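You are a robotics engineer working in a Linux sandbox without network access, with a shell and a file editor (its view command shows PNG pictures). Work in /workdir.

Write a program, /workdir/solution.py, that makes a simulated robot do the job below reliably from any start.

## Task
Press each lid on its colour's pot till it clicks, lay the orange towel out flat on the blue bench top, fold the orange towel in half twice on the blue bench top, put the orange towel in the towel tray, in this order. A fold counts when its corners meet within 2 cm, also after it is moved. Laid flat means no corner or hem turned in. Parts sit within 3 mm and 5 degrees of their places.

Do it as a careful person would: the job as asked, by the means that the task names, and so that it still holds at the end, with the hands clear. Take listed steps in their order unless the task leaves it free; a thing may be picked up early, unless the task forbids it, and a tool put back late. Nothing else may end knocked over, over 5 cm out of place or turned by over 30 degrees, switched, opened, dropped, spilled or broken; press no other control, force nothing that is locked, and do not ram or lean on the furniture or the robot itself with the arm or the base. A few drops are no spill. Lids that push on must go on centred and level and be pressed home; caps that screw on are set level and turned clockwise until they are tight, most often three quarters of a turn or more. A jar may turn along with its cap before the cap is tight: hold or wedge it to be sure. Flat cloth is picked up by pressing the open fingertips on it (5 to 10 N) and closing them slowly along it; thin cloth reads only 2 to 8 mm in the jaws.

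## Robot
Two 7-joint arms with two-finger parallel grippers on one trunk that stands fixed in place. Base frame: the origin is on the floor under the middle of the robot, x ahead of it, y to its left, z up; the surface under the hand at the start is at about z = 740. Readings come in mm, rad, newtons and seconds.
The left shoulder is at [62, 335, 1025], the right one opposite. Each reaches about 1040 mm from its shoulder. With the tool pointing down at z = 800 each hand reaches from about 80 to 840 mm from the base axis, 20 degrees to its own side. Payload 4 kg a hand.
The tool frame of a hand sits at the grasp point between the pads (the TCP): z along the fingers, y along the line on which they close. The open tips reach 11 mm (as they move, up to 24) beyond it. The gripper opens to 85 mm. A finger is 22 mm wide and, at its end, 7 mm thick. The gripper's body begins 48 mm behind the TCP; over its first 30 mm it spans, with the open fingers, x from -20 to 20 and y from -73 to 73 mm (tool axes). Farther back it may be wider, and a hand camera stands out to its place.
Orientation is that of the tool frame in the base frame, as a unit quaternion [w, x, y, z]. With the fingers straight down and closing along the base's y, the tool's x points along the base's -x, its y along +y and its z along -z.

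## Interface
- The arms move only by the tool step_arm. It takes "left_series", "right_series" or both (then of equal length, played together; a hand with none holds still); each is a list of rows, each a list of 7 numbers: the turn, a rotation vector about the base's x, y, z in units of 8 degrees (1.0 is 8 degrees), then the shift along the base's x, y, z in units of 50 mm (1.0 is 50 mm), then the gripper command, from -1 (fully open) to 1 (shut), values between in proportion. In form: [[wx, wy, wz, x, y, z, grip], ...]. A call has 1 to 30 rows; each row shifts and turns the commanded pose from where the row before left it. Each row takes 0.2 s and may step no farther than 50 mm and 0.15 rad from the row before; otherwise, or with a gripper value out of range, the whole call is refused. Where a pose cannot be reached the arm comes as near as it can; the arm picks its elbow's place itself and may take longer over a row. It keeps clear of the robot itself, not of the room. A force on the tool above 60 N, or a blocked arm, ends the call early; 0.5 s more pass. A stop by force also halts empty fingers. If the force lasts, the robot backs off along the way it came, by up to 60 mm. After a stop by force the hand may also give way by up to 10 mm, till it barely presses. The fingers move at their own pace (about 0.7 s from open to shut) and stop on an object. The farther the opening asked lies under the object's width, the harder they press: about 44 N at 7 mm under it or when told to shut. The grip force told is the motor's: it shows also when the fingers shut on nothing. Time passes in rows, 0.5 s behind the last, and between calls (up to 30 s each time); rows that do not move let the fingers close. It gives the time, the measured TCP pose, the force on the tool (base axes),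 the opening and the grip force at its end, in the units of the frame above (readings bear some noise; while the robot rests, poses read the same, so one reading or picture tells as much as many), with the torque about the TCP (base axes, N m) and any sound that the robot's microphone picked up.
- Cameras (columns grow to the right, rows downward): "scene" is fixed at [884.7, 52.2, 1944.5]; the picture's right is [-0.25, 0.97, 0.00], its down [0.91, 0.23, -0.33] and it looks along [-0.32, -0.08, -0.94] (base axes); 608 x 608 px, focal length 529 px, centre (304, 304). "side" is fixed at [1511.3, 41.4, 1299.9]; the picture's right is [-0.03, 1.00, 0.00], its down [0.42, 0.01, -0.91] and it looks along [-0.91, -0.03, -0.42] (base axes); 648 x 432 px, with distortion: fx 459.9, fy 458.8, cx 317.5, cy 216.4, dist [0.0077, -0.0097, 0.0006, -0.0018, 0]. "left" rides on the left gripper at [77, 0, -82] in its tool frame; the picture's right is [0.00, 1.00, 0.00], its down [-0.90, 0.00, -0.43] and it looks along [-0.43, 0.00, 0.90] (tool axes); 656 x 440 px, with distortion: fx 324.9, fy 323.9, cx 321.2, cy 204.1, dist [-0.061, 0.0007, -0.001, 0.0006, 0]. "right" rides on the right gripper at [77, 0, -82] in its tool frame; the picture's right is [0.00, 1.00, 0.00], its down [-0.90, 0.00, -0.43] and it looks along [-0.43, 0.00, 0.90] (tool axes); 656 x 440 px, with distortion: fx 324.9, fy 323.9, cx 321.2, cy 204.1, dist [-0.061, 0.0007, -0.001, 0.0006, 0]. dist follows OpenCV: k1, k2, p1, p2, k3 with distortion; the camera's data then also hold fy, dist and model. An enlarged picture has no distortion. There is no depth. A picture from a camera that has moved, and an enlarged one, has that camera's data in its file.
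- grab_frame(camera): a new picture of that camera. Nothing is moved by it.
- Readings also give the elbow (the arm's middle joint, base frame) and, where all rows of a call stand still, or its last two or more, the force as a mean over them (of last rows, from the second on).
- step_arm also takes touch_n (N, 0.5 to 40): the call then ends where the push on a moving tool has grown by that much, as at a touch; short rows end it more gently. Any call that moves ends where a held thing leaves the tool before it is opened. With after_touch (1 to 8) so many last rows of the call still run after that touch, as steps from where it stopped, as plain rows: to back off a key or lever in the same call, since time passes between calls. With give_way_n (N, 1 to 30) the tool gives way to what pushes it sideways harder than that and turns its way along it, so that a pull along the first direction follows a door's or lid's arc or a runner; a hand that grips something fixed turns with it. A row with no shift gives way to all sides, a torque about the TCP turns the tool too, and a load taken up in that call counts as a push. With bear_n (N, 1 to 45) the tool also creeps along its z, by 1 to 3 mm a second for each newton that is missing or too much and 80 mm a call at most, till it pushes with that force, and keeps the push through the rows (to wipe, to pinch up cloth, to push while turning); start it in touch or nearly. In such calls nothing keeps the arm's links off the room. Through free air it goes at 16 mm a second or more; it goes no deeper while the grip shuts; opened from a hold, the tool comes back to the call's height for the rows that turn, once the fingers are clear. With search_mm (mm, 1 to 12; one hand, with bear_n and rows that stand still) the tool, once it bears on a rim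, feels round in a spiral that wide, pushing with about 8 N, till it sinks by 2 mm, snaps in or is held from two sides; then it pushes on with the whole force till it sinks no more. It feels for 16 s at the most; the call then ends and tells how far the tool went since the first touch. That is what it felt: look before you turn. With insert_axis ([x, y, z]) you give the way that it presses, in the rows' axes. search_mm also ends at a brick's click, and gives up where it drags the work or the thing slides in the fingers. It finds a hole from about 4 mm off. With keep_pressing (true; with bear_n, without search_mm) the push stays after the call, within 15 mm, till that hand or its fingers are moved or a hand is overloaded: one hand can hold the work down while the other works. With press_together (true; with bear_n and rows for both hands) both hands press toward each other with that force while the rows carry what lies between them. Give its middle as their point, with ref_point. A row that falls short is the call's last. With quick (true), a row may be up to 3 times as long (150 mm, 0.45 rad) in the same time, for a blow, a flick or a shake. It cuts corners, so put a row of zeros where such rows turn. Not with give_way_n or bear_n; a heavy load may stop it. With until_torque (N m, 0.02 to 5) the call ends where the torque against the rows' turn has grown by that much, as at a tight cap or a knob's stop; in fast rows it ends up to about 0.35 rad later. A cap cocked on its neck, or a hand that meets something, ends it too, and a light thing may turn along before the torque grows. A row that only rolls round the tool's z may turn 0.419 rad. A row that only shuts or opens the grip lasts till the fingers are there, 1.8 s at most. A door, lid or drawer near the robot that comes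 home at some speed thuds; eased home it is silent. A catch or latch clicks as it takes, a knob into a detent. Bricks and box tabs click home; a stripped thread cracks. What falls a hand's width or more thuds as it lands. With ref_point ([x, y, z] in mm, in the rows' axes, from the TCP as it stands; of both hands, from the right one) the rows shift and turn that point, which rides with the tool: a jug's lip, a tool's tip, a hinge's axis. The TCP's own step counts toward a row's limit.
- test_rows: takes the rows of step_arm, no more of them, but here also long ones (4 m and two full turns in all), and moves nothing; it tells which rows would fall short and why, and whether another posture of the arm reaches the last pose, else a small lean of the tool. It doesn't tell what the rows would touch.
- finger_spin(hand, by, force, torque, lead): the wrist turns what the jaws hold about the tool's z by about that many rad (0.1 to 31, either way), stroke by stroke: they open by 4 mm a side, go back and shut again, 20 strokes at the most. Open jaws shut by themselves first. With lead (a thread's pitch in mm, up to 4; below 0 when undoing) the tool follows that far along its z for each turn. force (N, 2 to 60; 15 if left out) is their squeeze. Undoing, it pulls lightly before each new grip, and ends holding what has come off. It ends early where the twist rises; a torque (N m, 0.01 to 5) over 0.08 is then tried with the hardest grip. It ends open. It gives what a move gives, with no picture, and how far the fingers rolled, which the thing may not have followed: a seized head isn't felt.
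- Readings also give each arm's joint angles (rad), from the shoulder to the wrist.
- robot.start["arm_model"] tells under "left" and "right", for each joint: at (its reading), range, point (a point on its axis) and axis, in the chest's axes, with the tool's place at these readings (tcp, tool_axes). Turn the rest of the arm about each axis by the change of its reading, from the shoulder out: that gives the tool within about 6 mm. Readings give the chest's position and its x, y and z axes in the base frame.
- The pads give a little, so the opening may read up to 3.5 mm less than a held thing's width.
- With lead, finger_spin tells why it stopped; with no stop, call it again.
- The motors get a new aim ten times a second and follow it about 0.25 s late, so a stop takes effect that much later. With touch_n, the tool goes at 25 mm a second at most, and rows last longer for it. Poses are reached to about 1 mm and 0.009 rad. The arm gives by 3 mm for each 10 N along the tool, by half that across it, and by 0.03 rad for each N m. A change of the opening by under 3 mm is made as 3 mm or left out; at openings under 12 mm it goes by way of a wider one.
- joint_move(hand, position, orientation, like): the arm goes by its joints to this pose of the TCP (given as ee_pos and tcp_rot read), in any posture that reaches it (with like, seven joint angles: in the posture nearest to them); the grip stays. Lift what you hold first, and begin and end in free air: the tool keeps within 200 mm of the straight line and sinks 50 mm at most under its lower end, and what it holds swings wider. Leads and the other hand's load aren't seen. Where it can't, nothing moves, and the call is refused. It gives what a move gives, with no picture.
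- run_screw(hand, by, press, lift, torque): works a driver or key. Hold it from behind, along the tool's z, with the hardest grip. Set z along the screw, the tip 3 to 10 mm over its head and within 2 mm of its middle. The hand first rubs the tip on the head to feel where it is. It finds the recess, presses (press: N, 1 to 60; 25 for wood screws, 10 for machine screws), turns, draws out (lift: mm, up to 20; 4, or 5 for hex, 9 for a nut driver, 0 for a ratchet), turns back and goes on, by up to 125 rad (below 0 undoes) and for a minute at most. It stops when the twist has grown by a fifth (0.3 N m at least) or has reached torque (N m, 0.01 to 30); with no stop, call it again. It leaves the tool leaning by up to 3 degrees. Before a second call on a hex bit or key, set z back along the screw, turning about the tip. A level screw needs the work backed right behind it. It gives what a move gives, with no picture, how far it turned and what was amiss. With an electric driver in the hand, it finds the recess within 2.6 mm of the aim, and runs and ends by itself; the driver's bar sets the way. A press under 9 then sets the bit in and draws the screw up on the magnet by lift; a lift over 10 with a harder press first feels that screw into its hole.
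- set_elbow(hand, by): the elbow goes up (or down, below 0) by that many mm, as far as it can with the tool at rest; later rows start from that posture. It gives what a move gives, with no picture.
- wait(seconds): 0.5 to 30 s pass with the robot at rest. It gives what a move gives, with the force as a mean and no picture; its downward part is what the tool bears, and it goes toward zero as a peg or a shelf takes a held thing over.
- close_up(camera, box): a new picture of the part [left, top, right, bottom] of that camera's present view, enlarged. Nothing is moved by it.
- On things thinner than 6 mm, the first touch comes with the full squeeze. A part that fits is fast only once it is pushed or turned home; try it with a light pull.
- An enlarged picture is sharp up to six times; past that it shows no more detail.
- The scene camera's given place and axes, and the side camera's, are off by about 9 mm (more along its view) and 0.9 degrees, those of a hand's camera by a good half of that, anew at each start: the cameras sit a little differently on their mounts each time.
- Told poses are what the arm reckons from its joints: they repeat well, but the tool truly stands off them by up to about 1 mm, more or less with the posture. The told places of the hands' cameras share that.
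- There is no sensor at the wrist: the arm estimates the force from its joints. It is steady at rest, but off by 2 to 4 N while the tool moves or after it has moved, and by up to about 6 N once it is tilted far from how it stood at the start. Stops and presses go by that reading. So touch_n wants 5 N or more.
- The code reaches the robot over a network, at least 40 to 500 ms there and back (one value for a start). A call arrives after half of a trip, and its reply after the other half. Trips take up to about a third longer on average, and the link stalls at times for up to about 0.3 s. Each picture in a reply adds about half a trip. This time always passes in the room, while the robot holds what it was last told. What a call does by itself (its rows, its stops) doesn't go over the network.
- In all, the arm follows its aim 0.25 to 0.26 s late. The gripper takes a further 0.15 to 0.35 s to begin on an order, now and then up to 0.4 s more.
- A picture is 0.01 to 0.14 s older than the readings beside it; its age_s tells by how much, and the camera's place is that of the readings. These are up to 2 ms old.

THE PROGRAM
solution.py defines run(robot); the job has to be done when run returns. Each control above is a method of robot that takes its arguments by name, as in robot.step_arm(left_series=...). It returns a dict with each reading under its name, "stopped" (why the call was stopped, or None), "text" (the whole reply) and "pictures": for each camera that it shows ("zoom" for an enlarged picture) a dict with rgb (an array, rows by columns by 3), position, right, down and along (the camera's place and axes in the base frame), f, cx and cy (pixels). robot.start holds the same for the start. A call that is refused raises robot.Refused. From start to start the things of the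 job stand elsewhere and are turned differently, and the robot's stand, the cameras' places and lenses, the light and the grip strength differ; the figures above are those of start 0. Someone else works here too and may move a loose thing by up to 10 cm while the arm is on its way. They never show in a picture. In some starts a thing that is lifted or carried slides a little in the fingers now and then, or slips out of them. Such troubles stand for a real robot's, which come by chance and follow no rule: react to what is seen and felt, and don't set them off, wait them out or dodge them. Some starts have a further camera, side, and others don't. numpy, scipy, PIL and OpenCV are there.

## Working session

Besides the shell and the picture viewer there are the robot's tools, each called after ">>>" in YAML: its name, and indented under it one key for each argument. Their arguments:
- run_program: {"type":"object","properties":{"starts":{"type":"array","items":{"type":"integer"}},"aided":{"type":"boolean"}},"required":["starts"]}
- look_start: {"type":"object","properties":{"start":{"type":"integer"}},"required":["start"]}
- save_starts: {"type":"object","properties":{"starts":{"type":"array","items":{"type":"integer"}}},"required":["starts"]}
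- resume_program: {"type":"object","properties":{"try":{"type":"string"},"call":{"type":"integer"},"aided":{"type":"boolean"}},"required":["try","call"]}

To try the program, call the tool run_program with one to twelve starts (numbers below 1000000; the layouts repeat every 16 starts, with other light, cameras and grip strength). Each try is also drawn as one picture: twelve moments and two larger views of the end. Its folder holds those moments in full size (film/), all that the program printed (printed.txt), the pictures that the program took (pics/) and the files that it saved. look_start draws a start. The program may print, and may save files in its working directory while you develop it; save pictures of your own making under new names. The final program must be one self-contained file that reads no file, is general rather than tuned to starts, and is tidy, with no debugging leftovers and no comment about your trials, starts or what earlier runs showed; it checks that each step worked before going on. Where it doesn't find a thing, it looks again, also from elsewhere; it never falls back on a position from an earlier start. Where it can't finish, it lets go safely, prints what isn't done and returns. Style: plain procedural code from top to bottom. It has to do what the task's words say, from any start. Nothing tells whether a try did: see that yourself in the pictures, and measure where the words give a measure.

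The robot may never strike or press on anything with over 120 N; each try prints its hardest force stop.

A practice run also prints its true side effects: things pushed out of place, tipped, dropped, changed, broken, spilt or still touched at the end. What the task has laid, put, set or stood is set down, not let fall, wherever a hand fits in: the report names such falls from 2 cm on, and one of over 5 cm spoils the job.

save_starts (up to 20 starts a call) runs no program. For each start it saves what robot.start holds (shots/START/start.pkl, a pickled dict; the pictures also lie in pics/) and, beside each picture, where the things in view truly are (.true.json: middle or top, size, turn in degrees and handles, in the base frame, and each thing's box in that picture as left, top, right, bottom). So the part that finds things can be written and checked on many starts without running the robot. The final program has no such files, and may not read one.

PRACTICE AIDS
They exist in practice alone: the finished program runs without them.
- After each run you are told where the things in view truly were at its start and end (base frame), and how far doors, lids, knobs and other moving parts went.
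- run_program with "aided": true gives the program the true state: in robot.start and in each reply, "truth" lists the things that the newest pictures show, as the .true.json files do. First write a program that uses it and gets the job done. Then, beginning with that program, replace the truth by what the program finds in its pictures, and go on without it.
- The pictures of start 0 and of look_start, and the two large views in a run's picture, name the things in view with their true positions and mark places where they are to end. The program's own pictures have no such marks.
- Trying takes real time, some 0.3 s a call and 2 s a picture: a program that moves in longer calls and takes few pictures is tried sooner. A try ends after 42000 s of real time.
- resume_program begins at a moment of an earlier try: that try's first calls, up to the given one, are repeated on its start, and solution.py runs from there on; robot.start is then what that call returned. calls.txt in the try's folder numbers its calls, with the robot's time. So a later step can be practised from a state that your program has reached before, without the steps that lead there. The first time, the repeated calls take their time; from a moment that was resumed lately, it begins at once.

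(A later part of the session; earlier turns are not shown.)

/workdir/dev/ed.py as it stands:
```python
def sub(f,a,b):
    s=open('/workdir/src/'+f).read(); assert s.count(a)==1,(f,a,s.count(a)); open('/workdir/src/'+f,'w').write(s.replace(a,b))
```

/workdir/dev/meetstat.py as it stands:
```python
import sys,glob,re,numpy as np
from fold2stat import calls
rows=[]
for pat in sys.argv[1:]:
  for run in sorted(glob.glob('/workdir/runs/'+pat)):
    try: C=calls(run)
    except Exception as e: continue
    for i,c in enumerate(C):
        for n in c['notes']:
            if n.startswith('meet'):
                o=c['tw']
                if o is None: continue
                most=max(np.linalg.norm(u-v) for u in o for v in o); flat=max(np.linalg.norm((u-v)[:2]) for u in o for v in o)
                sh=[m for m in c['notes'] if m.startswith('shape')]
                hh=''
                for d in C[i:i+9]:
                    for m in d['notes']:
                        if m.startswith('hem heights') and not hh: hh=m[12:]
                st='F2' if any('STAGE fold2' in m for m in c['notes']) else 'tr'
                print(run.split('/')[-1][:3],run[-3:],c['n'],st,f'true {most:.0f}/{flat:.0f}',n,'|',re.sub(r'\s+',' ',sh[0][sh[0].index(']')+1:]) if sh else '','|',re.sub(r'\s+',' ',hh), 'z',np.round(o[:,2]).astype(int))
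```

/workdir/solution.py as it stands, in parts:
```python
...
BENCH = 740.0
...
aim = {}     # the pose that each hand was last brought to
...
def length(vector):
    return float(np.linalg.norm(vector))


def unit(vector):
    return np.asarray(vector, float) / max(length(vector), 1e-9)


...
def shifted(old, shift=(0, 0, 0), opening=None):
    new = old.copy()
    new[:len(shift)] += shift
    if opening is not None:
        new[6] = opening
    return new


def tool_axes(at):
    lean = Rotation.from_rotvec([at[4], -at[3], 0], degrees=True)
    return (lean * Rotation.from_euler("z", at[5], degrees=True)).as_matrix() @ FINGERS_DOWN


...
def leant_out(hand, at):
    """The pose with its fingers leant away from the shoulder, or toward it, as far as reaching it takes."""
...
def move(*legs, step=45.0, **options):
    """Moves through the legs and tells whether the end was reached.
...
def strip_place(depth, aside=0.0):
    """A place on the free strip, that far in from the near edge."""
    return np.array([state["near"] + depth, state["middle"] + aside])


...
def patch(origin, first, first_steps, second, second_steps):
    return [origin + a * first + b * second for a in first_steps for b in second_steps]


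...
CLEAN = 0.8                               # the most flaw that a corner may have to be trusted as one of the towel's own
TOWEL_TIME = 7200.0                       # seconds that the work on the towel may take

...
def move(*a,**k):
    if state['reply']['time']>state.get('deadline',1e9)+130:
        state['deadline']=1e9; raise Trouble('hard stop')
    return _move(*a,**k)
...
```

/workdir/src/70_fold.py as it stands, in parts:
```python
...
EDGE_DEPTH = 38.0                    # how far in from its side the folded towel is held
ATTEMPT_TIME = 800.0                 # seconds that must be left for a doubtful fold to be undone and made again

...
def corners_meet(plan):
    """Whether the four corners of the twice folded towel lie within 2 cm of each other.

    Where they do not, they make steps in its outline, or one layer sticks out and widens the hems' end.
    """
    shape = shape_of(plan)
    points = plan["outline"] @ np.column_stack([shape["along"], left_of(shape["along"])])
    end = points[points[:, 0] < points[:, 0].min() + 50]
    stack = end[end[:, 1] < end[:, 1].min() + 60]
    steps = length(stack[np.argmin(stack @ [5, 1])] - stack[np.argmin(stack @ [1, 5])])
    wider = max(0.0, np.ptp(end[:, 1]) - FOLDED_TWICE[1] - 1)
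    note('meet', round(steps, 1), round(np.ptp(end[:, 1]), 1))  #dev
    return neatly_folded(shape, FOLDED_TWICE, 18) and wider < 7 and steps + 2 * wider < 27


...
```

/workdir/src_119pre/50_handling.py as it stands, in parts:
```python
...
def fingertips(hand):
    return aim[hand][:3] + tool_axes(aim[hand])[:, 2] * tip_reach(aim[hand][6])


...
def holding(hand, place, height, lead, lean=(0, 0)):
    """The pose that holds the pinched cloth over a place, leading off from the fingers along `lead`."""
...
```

```bash
cd /workdir/dev; python3 meetstat.py '119_*'; python3 fold2stat.py '119_*' | grep -v "eased\|down" | paste - - - | sed 's/  */ /g' | cut -c1-230; python3 gripz2.py '119_*' | sed 's/  */ /g'; grep -h "STAGE tray" ../runs/119_*/trace.txt; for r in ../runs/119_*; do grep -o "real=[0-9]*" $r/trace.txt | tail -1; done | tr '\n' ' '
```

```text
119 240 277 F2 true 12/11 meet 9.8 146.6 |  13 [206.7 142. ] [11.2 0.7] [3.8 0.8 0.4 2.3] 1.5 | [-25. 7. 10. 11. 12. 11. 10. 9. 8.] z [5 3 1 7]
119 240 277 F2 true 12/11 meet 9.8 146.6 |  13 [206.7 142. ] [11.2 0.7] [3.8 0.8 0.4 2.3] 1.5 | [-25. 7. 10. 11. 12. 11. 10. 9. 8.] z [5 3 1 7]
119 240 304 tr true 9/7 meet 8.9 147.9 |  -17 [202. 142.6] [0.9 1.2] [4.1 1.4 0.3 4.5] 1.7 |  z [10  6  5 12]
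119 240 304 tr true 9/7 meet 8.9 147.9 |  -17 [202. 142.6] [0.9 1.2] [4.1 1.4 0.3 4.5] 1.7 |  z [10  6  5 12]
119 241 288 F2 true 12/12 meet 17.9 147.4 |  12 [216.3 145.5] [17.4 7.9] [ 0.5 0.4 1.2 15.6] 2.8 | [-25. -2. 5. 9. 10. 10. 9. 7. 6.] z [2 1 1 3]
119 241 288 F2 true 12/12 meet 17.9 147.4 |  12 [216.3 145.5] [17.4 7.9] [ 0.5 0.4 1.2 15.6] 2.8 | [-25. -2. 5. 9. 10. 10. 9. 7. 6.] z [2 1 1 3]
119 241 313 tr true 19/19 meet 23.0 150.3 |  -18 [202.1 143.9] [4.9 8.1] [2.6 0.4 8.6 0.5] 1.4 |  z [ 6  6  5 11]
119 241 313 tr true 19/19 meet 23.0 150.3 |  -18 [202.1 143.9] [4.9 8.1] [2.6 0.4 8.6 0.5] 1.4 |  z [ 6  6  5 11]
119 245 293 tr true 17/17 meet 28.2 147.1 |  13 [213.6 145. ] [17.6 9. ] [ 0.6 1. 0.7 14.8] 3.1 | [-25. -23. 8. 15. 17. 17. 7. -19. -20.] z [9 4 1 5]
119 245 297 F2 true 17/17 meet 28.2 147.1 |  13 [213.6 145. ] [17.6 9. ] [ 0.6 1. 0.7 14.8] 3.1 | [-25. -23. 8. 15. 17. 17. 7. -19. -20.] z [9 4 1 5]
119 245 345 tr true 22/22 meet 25.5 151.8 |  22 [197.2 142. ] [20.3 12.6] [ 5.5 1.4 10.8 11.4] 1.5 |  z [13  9  6 14]
119 247 309 F2 true 10/9 meet 3.6 146.4 |  11 [212.5 143.1] [8.8 8.8] [ 0.3 0.6 1.2 10.2] 3.7 | [-25. 7. 9. 12. 12. 11. 8. 6. 5.] z [5 2 1 7]
119 247 309 F2 true 10/9 meet 3.6 146.4 |  11 [212.5 143.1] [8.8 8.8] [ 0.3 0.6 1.2 10.2] 3.7 | [-25. 7. 9. 12. 12. 11. 8. 6. 5.] z [5 2 1 7]
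119 247 333 tr true 18/16 meet 18.4 147.2 |  -21 [205.1 144. ] [6.1 1.4] [3.2 0.5 6.4 0.5] 1.4 |  z [12  7  5 15]
119 247 333 tr true 18/16 meet 18.4 147.2 |  -21 [205.1 144. ] [6.1 1.4] [3.2 0.5 6.4 0.5] 1.4 |  z [12  7  5 15]
119 248 318 F2 true 14/12 meet 5.0 147.1 |  9 [207.5 142.7] [10.1 1. ] [1.8 0.4 0.7 1.4] 1.6 | [-25. 12. 17. 19. 20. 17. 12. 7. 5.] z [11  3  1 10]
119 248 318 F2 true 14/12 meet 5.0 147.1 |  9 [207.5 142.7] [10.1 1. ] [1.8 0.4 0.7 1.4] 1.6 | [-25. 12. 17. 19. 20. 17. 12. 7. 5.] z [11  3  1 10]
119 248 342 tr true 13/12 meet 18.8 148.3 |  17 [203.8 143.9] [7.9 1.8] [1. 1.2 5.3 3.4] 1.4 |  z [15  7  5 12]
119 249 325 tr true 17/17 meet 31.6 149.6 |  13 [219.9 145.1] [2.2 3.1] [ 1.3 0.5 5.5 10.7] 1.5 | [-25. -16. 3. 11. 13. 13. 11. 8. 7.] z [1 2 1 1]
119 249 329 F2 true 17/17 meet 31.6 149.6 |  13 [219.9 145.1] [2.2 3.1] [ 1.3 0.5 5.5 10.7] 1.5 | [-25. -16. 3. 11. 13. 13. 11. 8. 7.] z [1 2 1 1]
119 252 286 F2 true 11/11 meet 7.2 146.3 |  8 [210.2 142.7] [8. 2.3] [0.4 0.6 2.8 1.1] 1.5 | [-25. -1. 3. 6. 7. 7. 5. 5. 4.] z [2 2 1 4]
119 252 286 F2 true 11/11 meet 7.2 146.3 |  8 [210.2 142.7] [8. 2.3] [0.4 0.6 2.8 1.1] 1.5 | [-25. -1. 3. 6. 7. 7. 5. 5. 4.] z [2 2 1 4]
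119 252 310 tr true 14/13 meet 14.4 149.6 |  -9 [202.1 143.1] [6.9 5.2] [0.4 0.2 7.4 5.3] 1.2 |  z [ 6  5  5 11]
119 252 310 tr true 14/13 meet 14.4 149.6 |  -9 [202.1 143.1] [6.9 5.2] [0.4 0.2 7.4 5.3] 1.2 |  z [ 6  5  5 11]
119 254 275 F2 true 18/13 meet 8.6 145.5 |  8 [215.9 143.1] [7.9 2.1] [3. 1. 0.7 0.2] 1.6 | [-25. 12. 20. 20. 20. 17. 15. 12. 9.] z [ 1 17  7  1]
119 254 275 F2 true 18/13 meet 8.6 145.5 |  8 [215.9 143.1] [7.9 2.1] [3. 1. 0.7 0.2] 1.6 | [-25. 12. 20. 20. 20. 17. 15. 12. 9.] z [ 1 17  7  1]
119 254 301 tr true 24/17 meet 21.9 150.7 |  -9 [204.9 147.2] [42.8 12.1] [16.9 0.6 11.4 9.2] 5.4 |  z [ 5 23 10  5]
119 255 277 F2 true 10/9 meet 3.6 147.0 |  10 [215.2 144.3] [15.2 3.7] [ 0.3 0.6 0.3 10.5] 3.3 | [-25. -8. 6. 9. 10. 9. 7. 5. 3.] z [4 2 1 6]
119 255 277 F2 true 10/9 meet 3.6 147.0 |  10 [215.2 144.3] [15.2 3.7] [ 0.3 0.6 0.3 10.5] 3.3 | [-25. -8. 6. 9. 10. 9. 7. 5. 3.] z [4 2 1 6]
119 255 301 tr true 17/16 meet 20.6 149.4 |  25 [205.5 143.1] [2.5 6. ] [1.1 1. 7.7 0.6] 1.4 |  z [11  8  7 13]
119 255 301 tr true 17/16 meet 20.6 149.4 |  25 [205.5 143.1] [2.5 6. ] [1.1 1. 7.7 0.6] 1.4 |  z [11  8  7 13]
240@245 B-T ( 3 3 -3) b-t ( 2 -2 -1)	 262 hang w 3.6 T ( -5 -2 -23) B ( -1 -2 -28) b-t ( 4 -1 1)	 277 end T ( 1 -33 -32) B ( 4 -33 -34) b ( -1 -29 -36) t ( -1 -23 -38) MOST 12
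241@257 B-T ( 3 -1 -2) b-t ( 3 -3 -1)	 273 hang w 4.4 T ( -7 -2 -19) B ( -2 -2 -26) b-t ( 3 0 -1)	 288 end T ( -5 -38 -37) B ( 1 -38 -38) b ( 7 -36 -39) t ( -2 -30 -39) MOST 12
245@261 B-T ( 5 4 -2) b-t ( 5 2 0)	 278 hang w 2.7 T ( -4 -1 -21) B ( 2 -1 -22) b-t ( 2 -1 0)	 297 end T ( -8 -34 -34) B ( 2 -23 -30) b ( 9 -35 -35) t ( -5 -26 -38) MOST 17
247@278 B-T ( 1 -1 -3) b-t ( 3 0 -1)	 294 hang w 4.0 T ( -6 -1 -22) B ( -2 -1 -28) b-t ( 2 0 -1)	 309 end T ( -6 -35 -32) B ( 3 -32 -34) b ( -1 -34 -37) t ( -4 -28 -38) MOST 10
248@287 B-T ( 5 1 -1) b-t ( 5 -1 -2)	 303 hang w 3.1 T ( -4 -2 -23) B ( 2 -0 -18) b-t ( 4 -10 0)	 318 end T ( -7 -30 -29) B ( 3 -24 -28) b ( -4 -27 -36) t ( -7 -23 -38) MOST 14
249@293 B-T ( 5 -2 0) b-t ( 3 -5 -7)	 310 hang w 4.0 T ( 0 -2 -19) B ( 3 -2 -25) b-t ( 10 0 3)	 329 end T ( -0 -37 -38) B ( 4 -37 -39) b ( 17 -41 -39) t ( 2 -32 -39) MOST 17
252@255 B-T ( 11 -5 -1) b-t ( 2 -6 -1)	 271 hang w 3.9 T ( -1 -2 -24) B ( 9 -2 -24) b-t ( 0 -2 0)	 286 end T ( -3 -32 -35) B ( 5 -32 -37) b ( 2 -31 -37) t ( -4 -25 -38) MOST 11
254@242 B-T ( 6 -5 -1) b-t ( 5 -4 -5)	 260 hang w 3.6 T ( -0 -0 -9) B ( 1 -0 -24) b-t ( 13 -20 0)	 275 end T ( -0 -29 -23) B ( -0 -31 -33) b ( 4 -31 -39) t ( -4 -22 -39) MOST 18
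255@246 B-T ( 3 1 -1) b-t ( 2 -2 -1)	 262 hang w 4.0 T ( -5 -1 -21) B ( -0 -1 -27) b-t ( 2 0 -1)	 277 end T ( -8 -35 -34) B ( -2 -34 -36) b ( 1 -36 -38) t ( -4 -31 -39) MOST 10
119/252 dT 32 dB 37 x 15 zT 2 L 177 34 wl 8.3/ 2.9 ws 6.0 sl0 w3.9 T( -1 -2 -24) B( 9 -2 -24) t-b0( -2 6 1) hang( 0 2 0) laid( -6 6 -1)
119/254 dT 34 dB 38 x 14 zT 5 L 188 33 wl 6.7/ 2.5 ws 9.2 sl2 w3.6 T( -0 -0 -9) B( 1 -0 -24) t-b0( -5 4 5) hang(-13 20 0) laid(-10 9 -4)
119/249 dT 35 dB 37 x 13 zT 1 L 190 32 wl 3.5/ 2.0 ws 7.9 sl0 w4.0 T( 0 -2 -19) B( 3 -2 -25) t-b0( -3 5 7) hang(-10 0 -3) laid(-12 6 0)
119/241 dT 36 dB 37 x 15 zT 4 L 187 27 wl 6.8/ 2.0 ws 6.8 sl0 w4.4 T( -7 -2 -19) B( -2 -2 -26) t-b0( -3 3 1) hang( -3 0 1) laid( -7 5 -1)
119/247 dT 36 dB 37 x 14 zT 4 L 187 29 wl 2.4/ 2.4 ws 5.6 sl0 w4.0 T( -6 -1 -22) B( -2 -1 -28) t-b0( -3 0 1) hang( -2 0 1) laid( -1 5 -1)
119/248 dT 36 dB 35 x 16 zT 3 L 185 28 wl 2.9/ 2.4 ws 3.6 sl0 w3.1 T( -4 -2 -23) B( 2 -0 -18) t-b0( -5 1 2) hang( -4 10 0) laid( -2 4 -3)
119/240 dT 38 dB 36 x 16 zT 3 L 184 27 wl 8.3/ 2.9 ws 3.9 sl0 w3.6 T( -5 -2 -23) B( -1 -2 -28) t-b0( -2 2 1) hang( -4 1 -1) laid( 1 6 -2)
119/255 dT 38 dB 37 x 16 zT 3 L 187 23 wl 4.3/ 2.0 ws 5.0 sl0 w4.0 T( -5 -1 -21) B( -0 -1 -27) t-b0( -2 2 1) hang( -2 0 1) laid( -5 5 0)
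119/245 dT 39 dB 36 x 16 zT 3 L 185 24 wl 2.7/ 2.1 ws 3.1 sl1 w2.7 T( -4 -1 -21) B( 2 -1 -22) t-b0( -5 -2 0) hang( -2 1 0) laid(-12 8 -2)
## STAGE tray 1.3 True
## STAGE tray -27.7 False
## STAGE tray -17.5 False
## STAGE tray 1.2 True
## STAGE tray -5.4 True
## STAGE tray -12.6 True
## STAGE tray -28.9 False
## STAGE tray -21.0 True
real=1783 real=1683 real=1627 real=1948 real=1688 real=1699 real=1528 real=1997 real=1491 real=1489 real=1459 real=1977 
```

```bash
cd /workdir/runs; for r in 119_start242 119_start256; do echo == $r; awk '/STAGE flat/{p=1} p' $r/trace.txt | grep "^##" | cut -c1-260; done
```

```text
== 119_start242
## STAGE flat
## shape [560.  35.] 0 [434.  292.2] [3.4 3.8] [5.  2.3 2.2 4.9] 1.2
## undisturbed 0.955
## undisturbed 1.0
## middle [-4.1 -0. ] [array([-1.5, -0. ]), array([-1.5, -0. ])]
## pinched left [558. 162.] w 2.4 g 20.7 lean 4 twist -180
## pinched right [560. -92.] w 2.4 g 20.8 lean 4 twist -180
## REPORT released hems 294 296 sides 6 8 diag 298 292 top 756.0 open 0.52 [[368, 176, 3], [378, -118, 11], [374, -122, 16], [363, 173, 2]]
## REPORT overview hems 294 296 sides 6 8 diag 298 292 top 756.0 open 0.52 [[368, 176, 3], [378, -118, 11], [374, -122, 16], [363, 173, 2]]
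## STAGE fold1
## shape [474.  34.] -88 [296.5 210.2] [5.3 0.9] [1.3 1.1 5.1 0.7] 1.1
## undisturbed 1.0
## undisturbed 1.0
## edge was [ 388.2 -119. ]
## edge is [ 388.3 -123. ]
## REPORT down hems 295 294 sides 6 9 diag 297 292 top 753.0 open 0.52 [[368, 176, 3], [376, -119, 4], [374, -121, 13], [363, 173, 2]]
## REPORT shut hems 263 265 sides 7 14 diag 267 260 top 767.0 open 0.47 [[374, 175, 3], [386, -87, 14], [383, -91, 27], [368, 172, 2]]
## pinched right [ 388. -123.] w 2.4 g 20.9 lean 6 twist -180
## pinched left [583. -84.] w 2.7 g 20.4 lean 6 twist 82
## REPORT eased hems 264 266 sides 6 18 diag 269 262 top 799.0 open 0.46 [[376, 174, 3], [386, -87, 43], [377, -89, 59], [371, 171, 2]]
## layers right 2.4 0.0
## layers left 2.7 0.0
## REPORT hanging hems 296 286 sides 29 14 diag 308 274 top 1056.0 open 0.1 [[415, -91, 3], [383, -91, 297], [374, -90, 308], [394, -96, 23]]
## LOST [' "solution.py", line 1646, in lay_doubled\n    carry(*[side_holds(holds, corner, angle, *station) for station in stations], step=16)\n    ~~~~~^^^^^^^^^^^^^^^^^^^^^^^^^^^^^^^^^^^^^^^^^^^^^^^^^^^^^^^^^^^^^^^^^^^^^^^^^^^^^^^^\n  ', ' "solution.py", lin
== 119_start256
## STAGE flat
## shape [ 558. -109.] 1 [431.4 289.3] [10.3  0.8] [1.9 0.8 5.4 4. ] 1.3
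## undisturbed 1.0
## undisturbed 1.0
## middle [7.8 0.1] [array([0.5, 0. ]), array([-2.5, -0. ])]
## pinched left [557.  18.] w 2.4 g 43.4 lean 4 twist -180
## pinched right [ 557. -236.] w 2.4 g 44.0 lean 4 twist -180
## REPORT released hems 295 296 sides 3 9 diag 298 293 top 752.0 open 0.5 [[361, -164, 2], [362, 131, 9], [363, 134, 1], [363, -162, 1]]
## REPORT overview hems 295 296 sides 3 9 diag 298 293 top 752.0 open 0.5 [[361, -164, 2], [362, 131, 9], [363, 134, 1], [363, -162, 1]]
## STAGE fold1
## shape [469. -20.] 89 [293.9 216.7] [4.1 2. ] [1.9 6.  2.5 0.2] 1.5
## undisturbed 1.0
## undisturbed 1.0
## edge was [ 372.6 -168.5]
## edge is [ 372.7 -165.5]
## REPORT down hems 295 296 sides 3 9 diag 298 293 top 753.0 open 0.5 [[361, -164, 2], [362, 131, 9], [363, 134, 1], [363, -162, 1]]
## REPORT shut hems 258 262 sides 5 9 diag 261 259 top 759.0 open 0.47 [[364, -129, 2], [361, 129, 9], [362, 132, 1], [369, -130, 1]]
## slack [('right', 2.8, 11.2)]
## pinched right [ 373. -165.] w 2.4 g 43.9 lean 6 twist 180
## pinched left [ 577. -139.] w 2.4 g 19.7 lean 6 twist 82
## REPORT eased hems 258 293 sides 45 9 diag 262 290 top 789.0 open 0.48 [[363, -128, 31], [362, 129, 9], [363, 132, 1], [371, -161, 1]]
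## layers right 2.4 0.9
## layers left 2.4 0.0
## REPORT released hems 273 293 sides 18 9 diag 276 290 top 762.0 open 0.49 [[363, -144, 1], [362, 129, 9], [363, 132, 1], [368, -161, 1]]
## press [-0.7 -0.4  4.4] [ 372.00865976 -160.73722601  742.04523093]
## REPORT pressed hems 268 291 sides 20 9 diag 271 288 top 762.0 open 0.49 [[361, -139, 2], [362, 129, 9], [363, 132, 1], [364, -159, 1]]
## REPORT down hems 276 292 sides 13 9 diag 279 289 top 762.0 open 0.49 [[362, -147, 3], [362, 129, 9], [363, 132, 1], [365, -160, 1]]
## REPORT shut hems 256 260 sides 4 9 diag 259 257 top 762.0 open 0.47 [[363, -128, 2], [361, 128, 9], [362, 131, 1], [367, -129, 1]]
## pinched right [ 373. -165.] w 2.4 g 43.4 lean 6 twist -180
## REPORT eased hems 257 290 sides 45 9 diag 261 287 top 792.0 open 0.47 [[363, -128, 33], [361, 128, 9], [362, 131, 1], [368, -159, 1]]
## layers right 2.4 1.0
## layers left 2.4 0.0
## REPORT released hems 274 290 sides 14 9 diag 277 287 top 762.0 open 0.48 [[361, -146, 2], [361, 128, 9], [362, 131, 1], [366, -159, 1]]
## press [-0.4  0.2  3.4] [ 372.50158534 -160.20321544  742.4587705 ]
## REPORT pressed hems 274 290 sides 14 9 diag 277 287 top 763.0 open 0.48 [[361, -146, 2], [361, 128, 9], [362, 131, 1], [365, -159, 1]]
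## REPORT down hems 277 290 sides 11 9 diag 280 287 top 763.0 open 0.48 [[361, -149, 3], [361, 128, 9], [362, 131, 1], [364, -159, 1]]
## REPORT shut hems 251 262 sides 3 13 diag 261 252 top 764.0 open 0.47 [[364, -130, 2], [359, 121, 8], [362, 131, 1], [367, -131, 1]]
## slack [('right', 2.8, 15.3)]
## pinched right [ 373. -165.] w 2.4 g 44.2 lean 6 twist 180
## REPORT eased hems 250 291 sides 44 13 diag 261 281 top 793.0 open 0.48 [[362, -129, 31], [358, 120, 8], [362, 130, 1], [363, -161, 1]]
## layers right 2.4 1.0
## layers left 2.4 0.0
## REPORT released hems 277 295 sides 7 13 diag 288 284 top 763.0 open 0.49 [[367, -165, 3], [352, 112, 8], [355, 123, 1], [366, -172, 2]]
## press [-1.  -0.3  7.6] [ 372.46415388 -161.60255665  742.25863664]
## REPORT pressed hems 278 295 sides 6 13 diag 289 284 top 763.0 open 0.49 [[367, -166, 3], [352, 112, 8], [355, 123, 1], [366, -172, 2]]
## REPORT released hems 278 295 sides 6 13 diag 289 284 top 759.0 open 0.5 [[367, -166, 3], [352, 112, 8], [355, 123, 1], [366, -172, 2]]
## press [-1.   0.5  3.8] [ 586.73598641 -138.60448366  742.44594222]
## REPORT pressed hems 278 295 sides 6 13 diag 289 284 top 759.0 open 0.51 [[367, -166, 4], [352, 112, 8], [355, 123, 1], [366, -172, 2]]
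## REPORT overview hems 278 295 sides 6 13 diag 289 284 top 759.0 open 0.51 [[367, -166, 4], [352, 112, 8], [355, 123, 1], [366, -172, 2]]
## shape [467. -25.] -88 [289.7 213.5] [2.4 9.2] [0.3 2.9 6.  2.6] 1.5
## edge was [ 380.8 -169.6]
## edge is [ 380.6 -163.6]
## REPORT down hems 279 295 sides 5 13 diag 290 284 top 759.0 open 0.51 [[367, -167, 4], [352, 112, 8], [355, 123, 1], [366, -172, 2]]
## REPORT shut hems 240 252 sides 14 13 diag 250 242 top 768.0 open 0.46 [[366, -129, 13], [350, 110, 8], [353, 120, 1], [370, -131, 0]]
```

```bash
cd /workdir; python3 - <<'E'
import sys; sys.path.insert(0,'dev')
from ed import sub
sub('70_fold.py','steps + 2 * wider < 27','steps + 2 * wider < 28')
E
cp -r src src_119; python3 build.py final; cp solution.py dev/final_7200.py; grep -n "#dev\|note(\|report(\|side_view\|inject\|truth" solution.py; awk 'length>125' solution.py | wc -l; head -5 runs/119_start255/calls.txt; tail -3 runs/119_start255/calls.txt
```

```text
1699 lines
4
1 7.9 s joint_move
2 15.6 s joint_move
3 17.5 s step_arm
4 18.2 s step_arm
5 18.3 s grab_frame
300 513.8 s step_arm
301 513.8 s grab_frame
302 518.3 s step_arm
```

>>> save_starts:
  starts: [0]

```text
shots/0: start.pkl, pics/000_scene.true.json, pics/000_right.true.json, pics/000_left.true.json, pics/000_side.true.json
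```

```bash
cd /workdir/runs; nproc; for r in 117_start20[0-9] 117_start21*; do echo $r $(ls -l --time-style=+%H:%M:%S -t $r $r/pics 2>/dev/null | awk 'NF>=7{print $6}' | sort | sed -n '1p;$p' | tr '\n' ' ') $(tail -1 $r/calls.txt); done; ls -ld --time-style=full-iso ../dev/sol117.py ../src_117 116_start191 117_start200 118_start224 | cut -c30-; cd ..; awk 'length>125{print FILENAME": "FNR": "$0}' solution.py
```

```text
2
117_start200 00:00:00 21:30:36 1658 3920.3 s step_arm
117_start201 00:00:00 21:30:32 1816 4046.4 s step_arm
117_start202 00:00:00 21:30:35 1554 3953.0 s step_arm
117_start203 00:00:00 21:31:00 1631 3940.8 s step_arm
117_start204 00:00:00 21:55:59 300 505.8 s step_arm
117_start205 00:00:00 21:30:34 1544 4159.2 s step_arm
117_start206 00:00:00 22:42:25 624 1526.2 s step_arm
117_start207 00:00:00 21:30:35 1606 3926.0 s step_arm
117_start208 00:00:00 21:30:57 1600 4046.0 s step_arm
117_start209 00:00:00 21:31:01 1699 3927.8 s step_arm
117_start210 00:00:00 21:31:01 1776 4046.4 s step_arm
117_start211 00:00:00 21:31:01 1749 4015.5 s step_arm
4 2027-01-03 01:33:27.263907838 +0000 ../dev/sol117.py
6 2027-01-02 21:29:50.046618177 +0000 ../src_117
6 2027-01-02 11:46:02.704093609 +0000 116_start191
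6 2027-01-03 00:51:15.882080764 +0000 117_start200
6 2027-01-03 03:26:07.622472674 +0000 118_start224
solution.py: 1161:              {hand: holding(hand, strip_place(400), 420, lead)}, {hand: holding(hand, strip_place(130), 20, lead), "step": 30})
solution.py: 1507:             poses.append(shifted(at, [0, 0, 11 * (np.sin(np.radians(abs(slant))) - np.sin(np.radians(length(at[3:5])))) - 2]))
solution.py: 1523:     outside_fingers = patch(fingertips(hand)[:2], unit(tool_axes(aim[hand])[:2, 0]), range(-2, 13, 2), -inward, range(18, 27, 2))
solution.py: 1545:         move({hand: leant_out(hand, shifted(aim[hand], [0, 0, BENCH + 32 - fingertips(hand)[2]])) for hand in edges}, step=10)
```

```bash
cd /workdir; python3 - <<'E'
import sys; sys.path.insert(0,'dev')
from ed import sub
sub('50_handling.py','''             {hand: holding(hand, strip_place(400), 420, lead)}, {hand: holding(hand, strip_place(130), 20, lead), "step": 30})''',
'''             {hand: holding(hand, strip_place(400), 420, lead)},
             {hand: holding(hand, strip_place(130), 20, lead), "step": 30})''')
f='70_fold.py'
sub(f,'''            poses.append(shifted(at, [0, 0, 11 * (np.sin(np.radians(abs(slant))) - np.sin(np.radians(length(at[3:5])))) - 2]))''',
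'''            rise = 11 * (np.sin(np.radians(abs(slant))) - np.sin(np.radians(length(at[3:5]))))
            poses.append(shifted(at, [0, 0, rise - 2]))''')
sub(f,'''    outside_fingers = patch(fingertips(hand)[:2], unit(tool_axes(aim[hand])[:2, 0]), range(-2, 13, 2), -inward, range(18, 27, 2))''',
'''    toward_camera = unit(tool_axes(aim[hand])[:2, 0])
    outside_fingers = patch(fingertips(hand)[:2], toward_camera, range(-2, 13, 2), -inward, range(18, 27, 2))''')
sub(f,'''        move({hand: leant_out(hand, shifted(aim[hand], [0, 0, BENCH + 32 - fingertips(hand)[2]])) for hand in edges}, step=10)''',
'''        move({hand: leant_out(hand, shifted(aim[hand], [0, 0, BENCH + 32 - fingertips(hand)[2]]))
              for hand in edges}, step=10)''')
sub(f,'ATTEMPT_TIME = 800.0','ATTEMPT_TIME = 500.0')
E
python3 build.py final; cp solution.py dev/final_7200.py; sed -i 's/^TOWEL_TIME = 7200.0/TOWEL_TIME = 1050.0/' solution.py; cp solution.py dev/final_1050.py; diff dev/final_7200.py solution.py
python3 - <<'E'
import ast,builtins
src=open('/workdir/solution.py').read(); t=ast.parse(src)
bound=set(dir(builtins))
for n in ast.walk(t):
    if isinstance(n,(ast.FunctionDef,ast.ClassDef)): bound.add(n.name)
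    elif isinstance(n,ast.arg): bound.add(n.arg)
    elif isinstance(n,ast.Name) and isinstance(n.ctx,ast.Store): bound.add(n.id)
    elif isinstance(n,ast.alias): bound.add(n.asname or n.name)
    elif isinstance(n,ast.ExceptHandler) and n.name: bound.add(n.name)
used={n.id for n in ast.walk(t) if isinstance(n,ast.Name) and isinstance(n.ctx,ast.Load)}
print('undefined',used-bound)
top={n.name for n in t.body if isinstance(n,ast.FunctionDef)}|{x.id for n in t.body if isinstance(n,ast.Assign) for g in n.targets for x in ast.walk(g) if isinstance(x,ast.Name)}
print('unused',top-used)
E
tail -62 solution.py
```

```text
1703 lines
1171c1171
< TOWEL_TIME = 7200.0                       # seconds that the work on the towel may take
---
> TOWEL_TIME = 1050.0                       # seconds that the work on the towel may take
undefined set()
unused set()
        shape = shape_of(plan)
        along, angle = shape["along"], angle_of(shape["along"])
        edge = nearest(shape["corners"], shape["centre"] + turned(FOLDED_TWICE / 2, angle), 200) - 27 * left_of(along)
        if take_edges(None if count else plan, {"left": (edge, -along, 32, angle + 90, 4)}, along, 12):
            draw_into_tray(angle)
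            return overview(400, state["tray"][0], BENCH + 12)
        plan = overview(400, shape["centre"])
        if not neatly_folded(shape_of(plan), FOLDED_TWICE, 18):
            break
    raise Lost


def fold_into_tray(plan):
    """Folds the flat towel twice and puts it in the tray; a doubtful fold goes there only if it is too late for another."""
    plan = fold_across(plan)
    plan = fold_again(plan)
    neat = corners_meet(plan) and hem_heights(shape_of(plan)).max() < 17.5
    tell("The towel is folded twice, " + ("and its corners meet." if neat else "but its corners may not meet."))
    if not neat and time_left() > ATTEMPT_TIME:
        raise Lost
    plan = put_in_tray(plan)
    inside = max(outside("tray", point) for point in plan["outline"]) < 3
    if neat and inside and corners_meet(plan):
        return
    if time_left() > ATTEMPT_TIME:
        raise Lost
    raise Trouble("the towel was taken to the tray but not seen to lie neatly, and no time is left to fold it again")


def see_to_towel():
    """Spreads, folds and puts away the towel, beginning again wherever a step has gone wrong."""
    find_free_strip()
    state["deadline"] = state["reply"]["time"] + TOWEL_TIME
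    stacked = False
    while time_left() > 0:
        plan = spread_towel(stacked)
        tell("The towel lies flat.")
        try:
            fold_into_tray(plan)
            return
        except Lost:
            tell("That did not come out neatly; the towel is spread again.")
            put_down()
            stacked = True
    raise Trouble("the towel did not come out neatly folded in time")


def run(robot):
    take_over(robot)
    steps = [(cap_pots, "pressing all lids on"),
             (see_to_towel, "getting the towel neatly folded into the tray")]
    try:
        while steps:
            steps[0][0]()
            del steps[0]
        tell("The lids are on, and the towel lies folded in the tray.")
    except Trouble as trouble:
        tell(f"Stopped, as {trouble}. Not done: " + "; ".join(words for _, words in steps))
    for hand in HANDS:
        park(hand)
```

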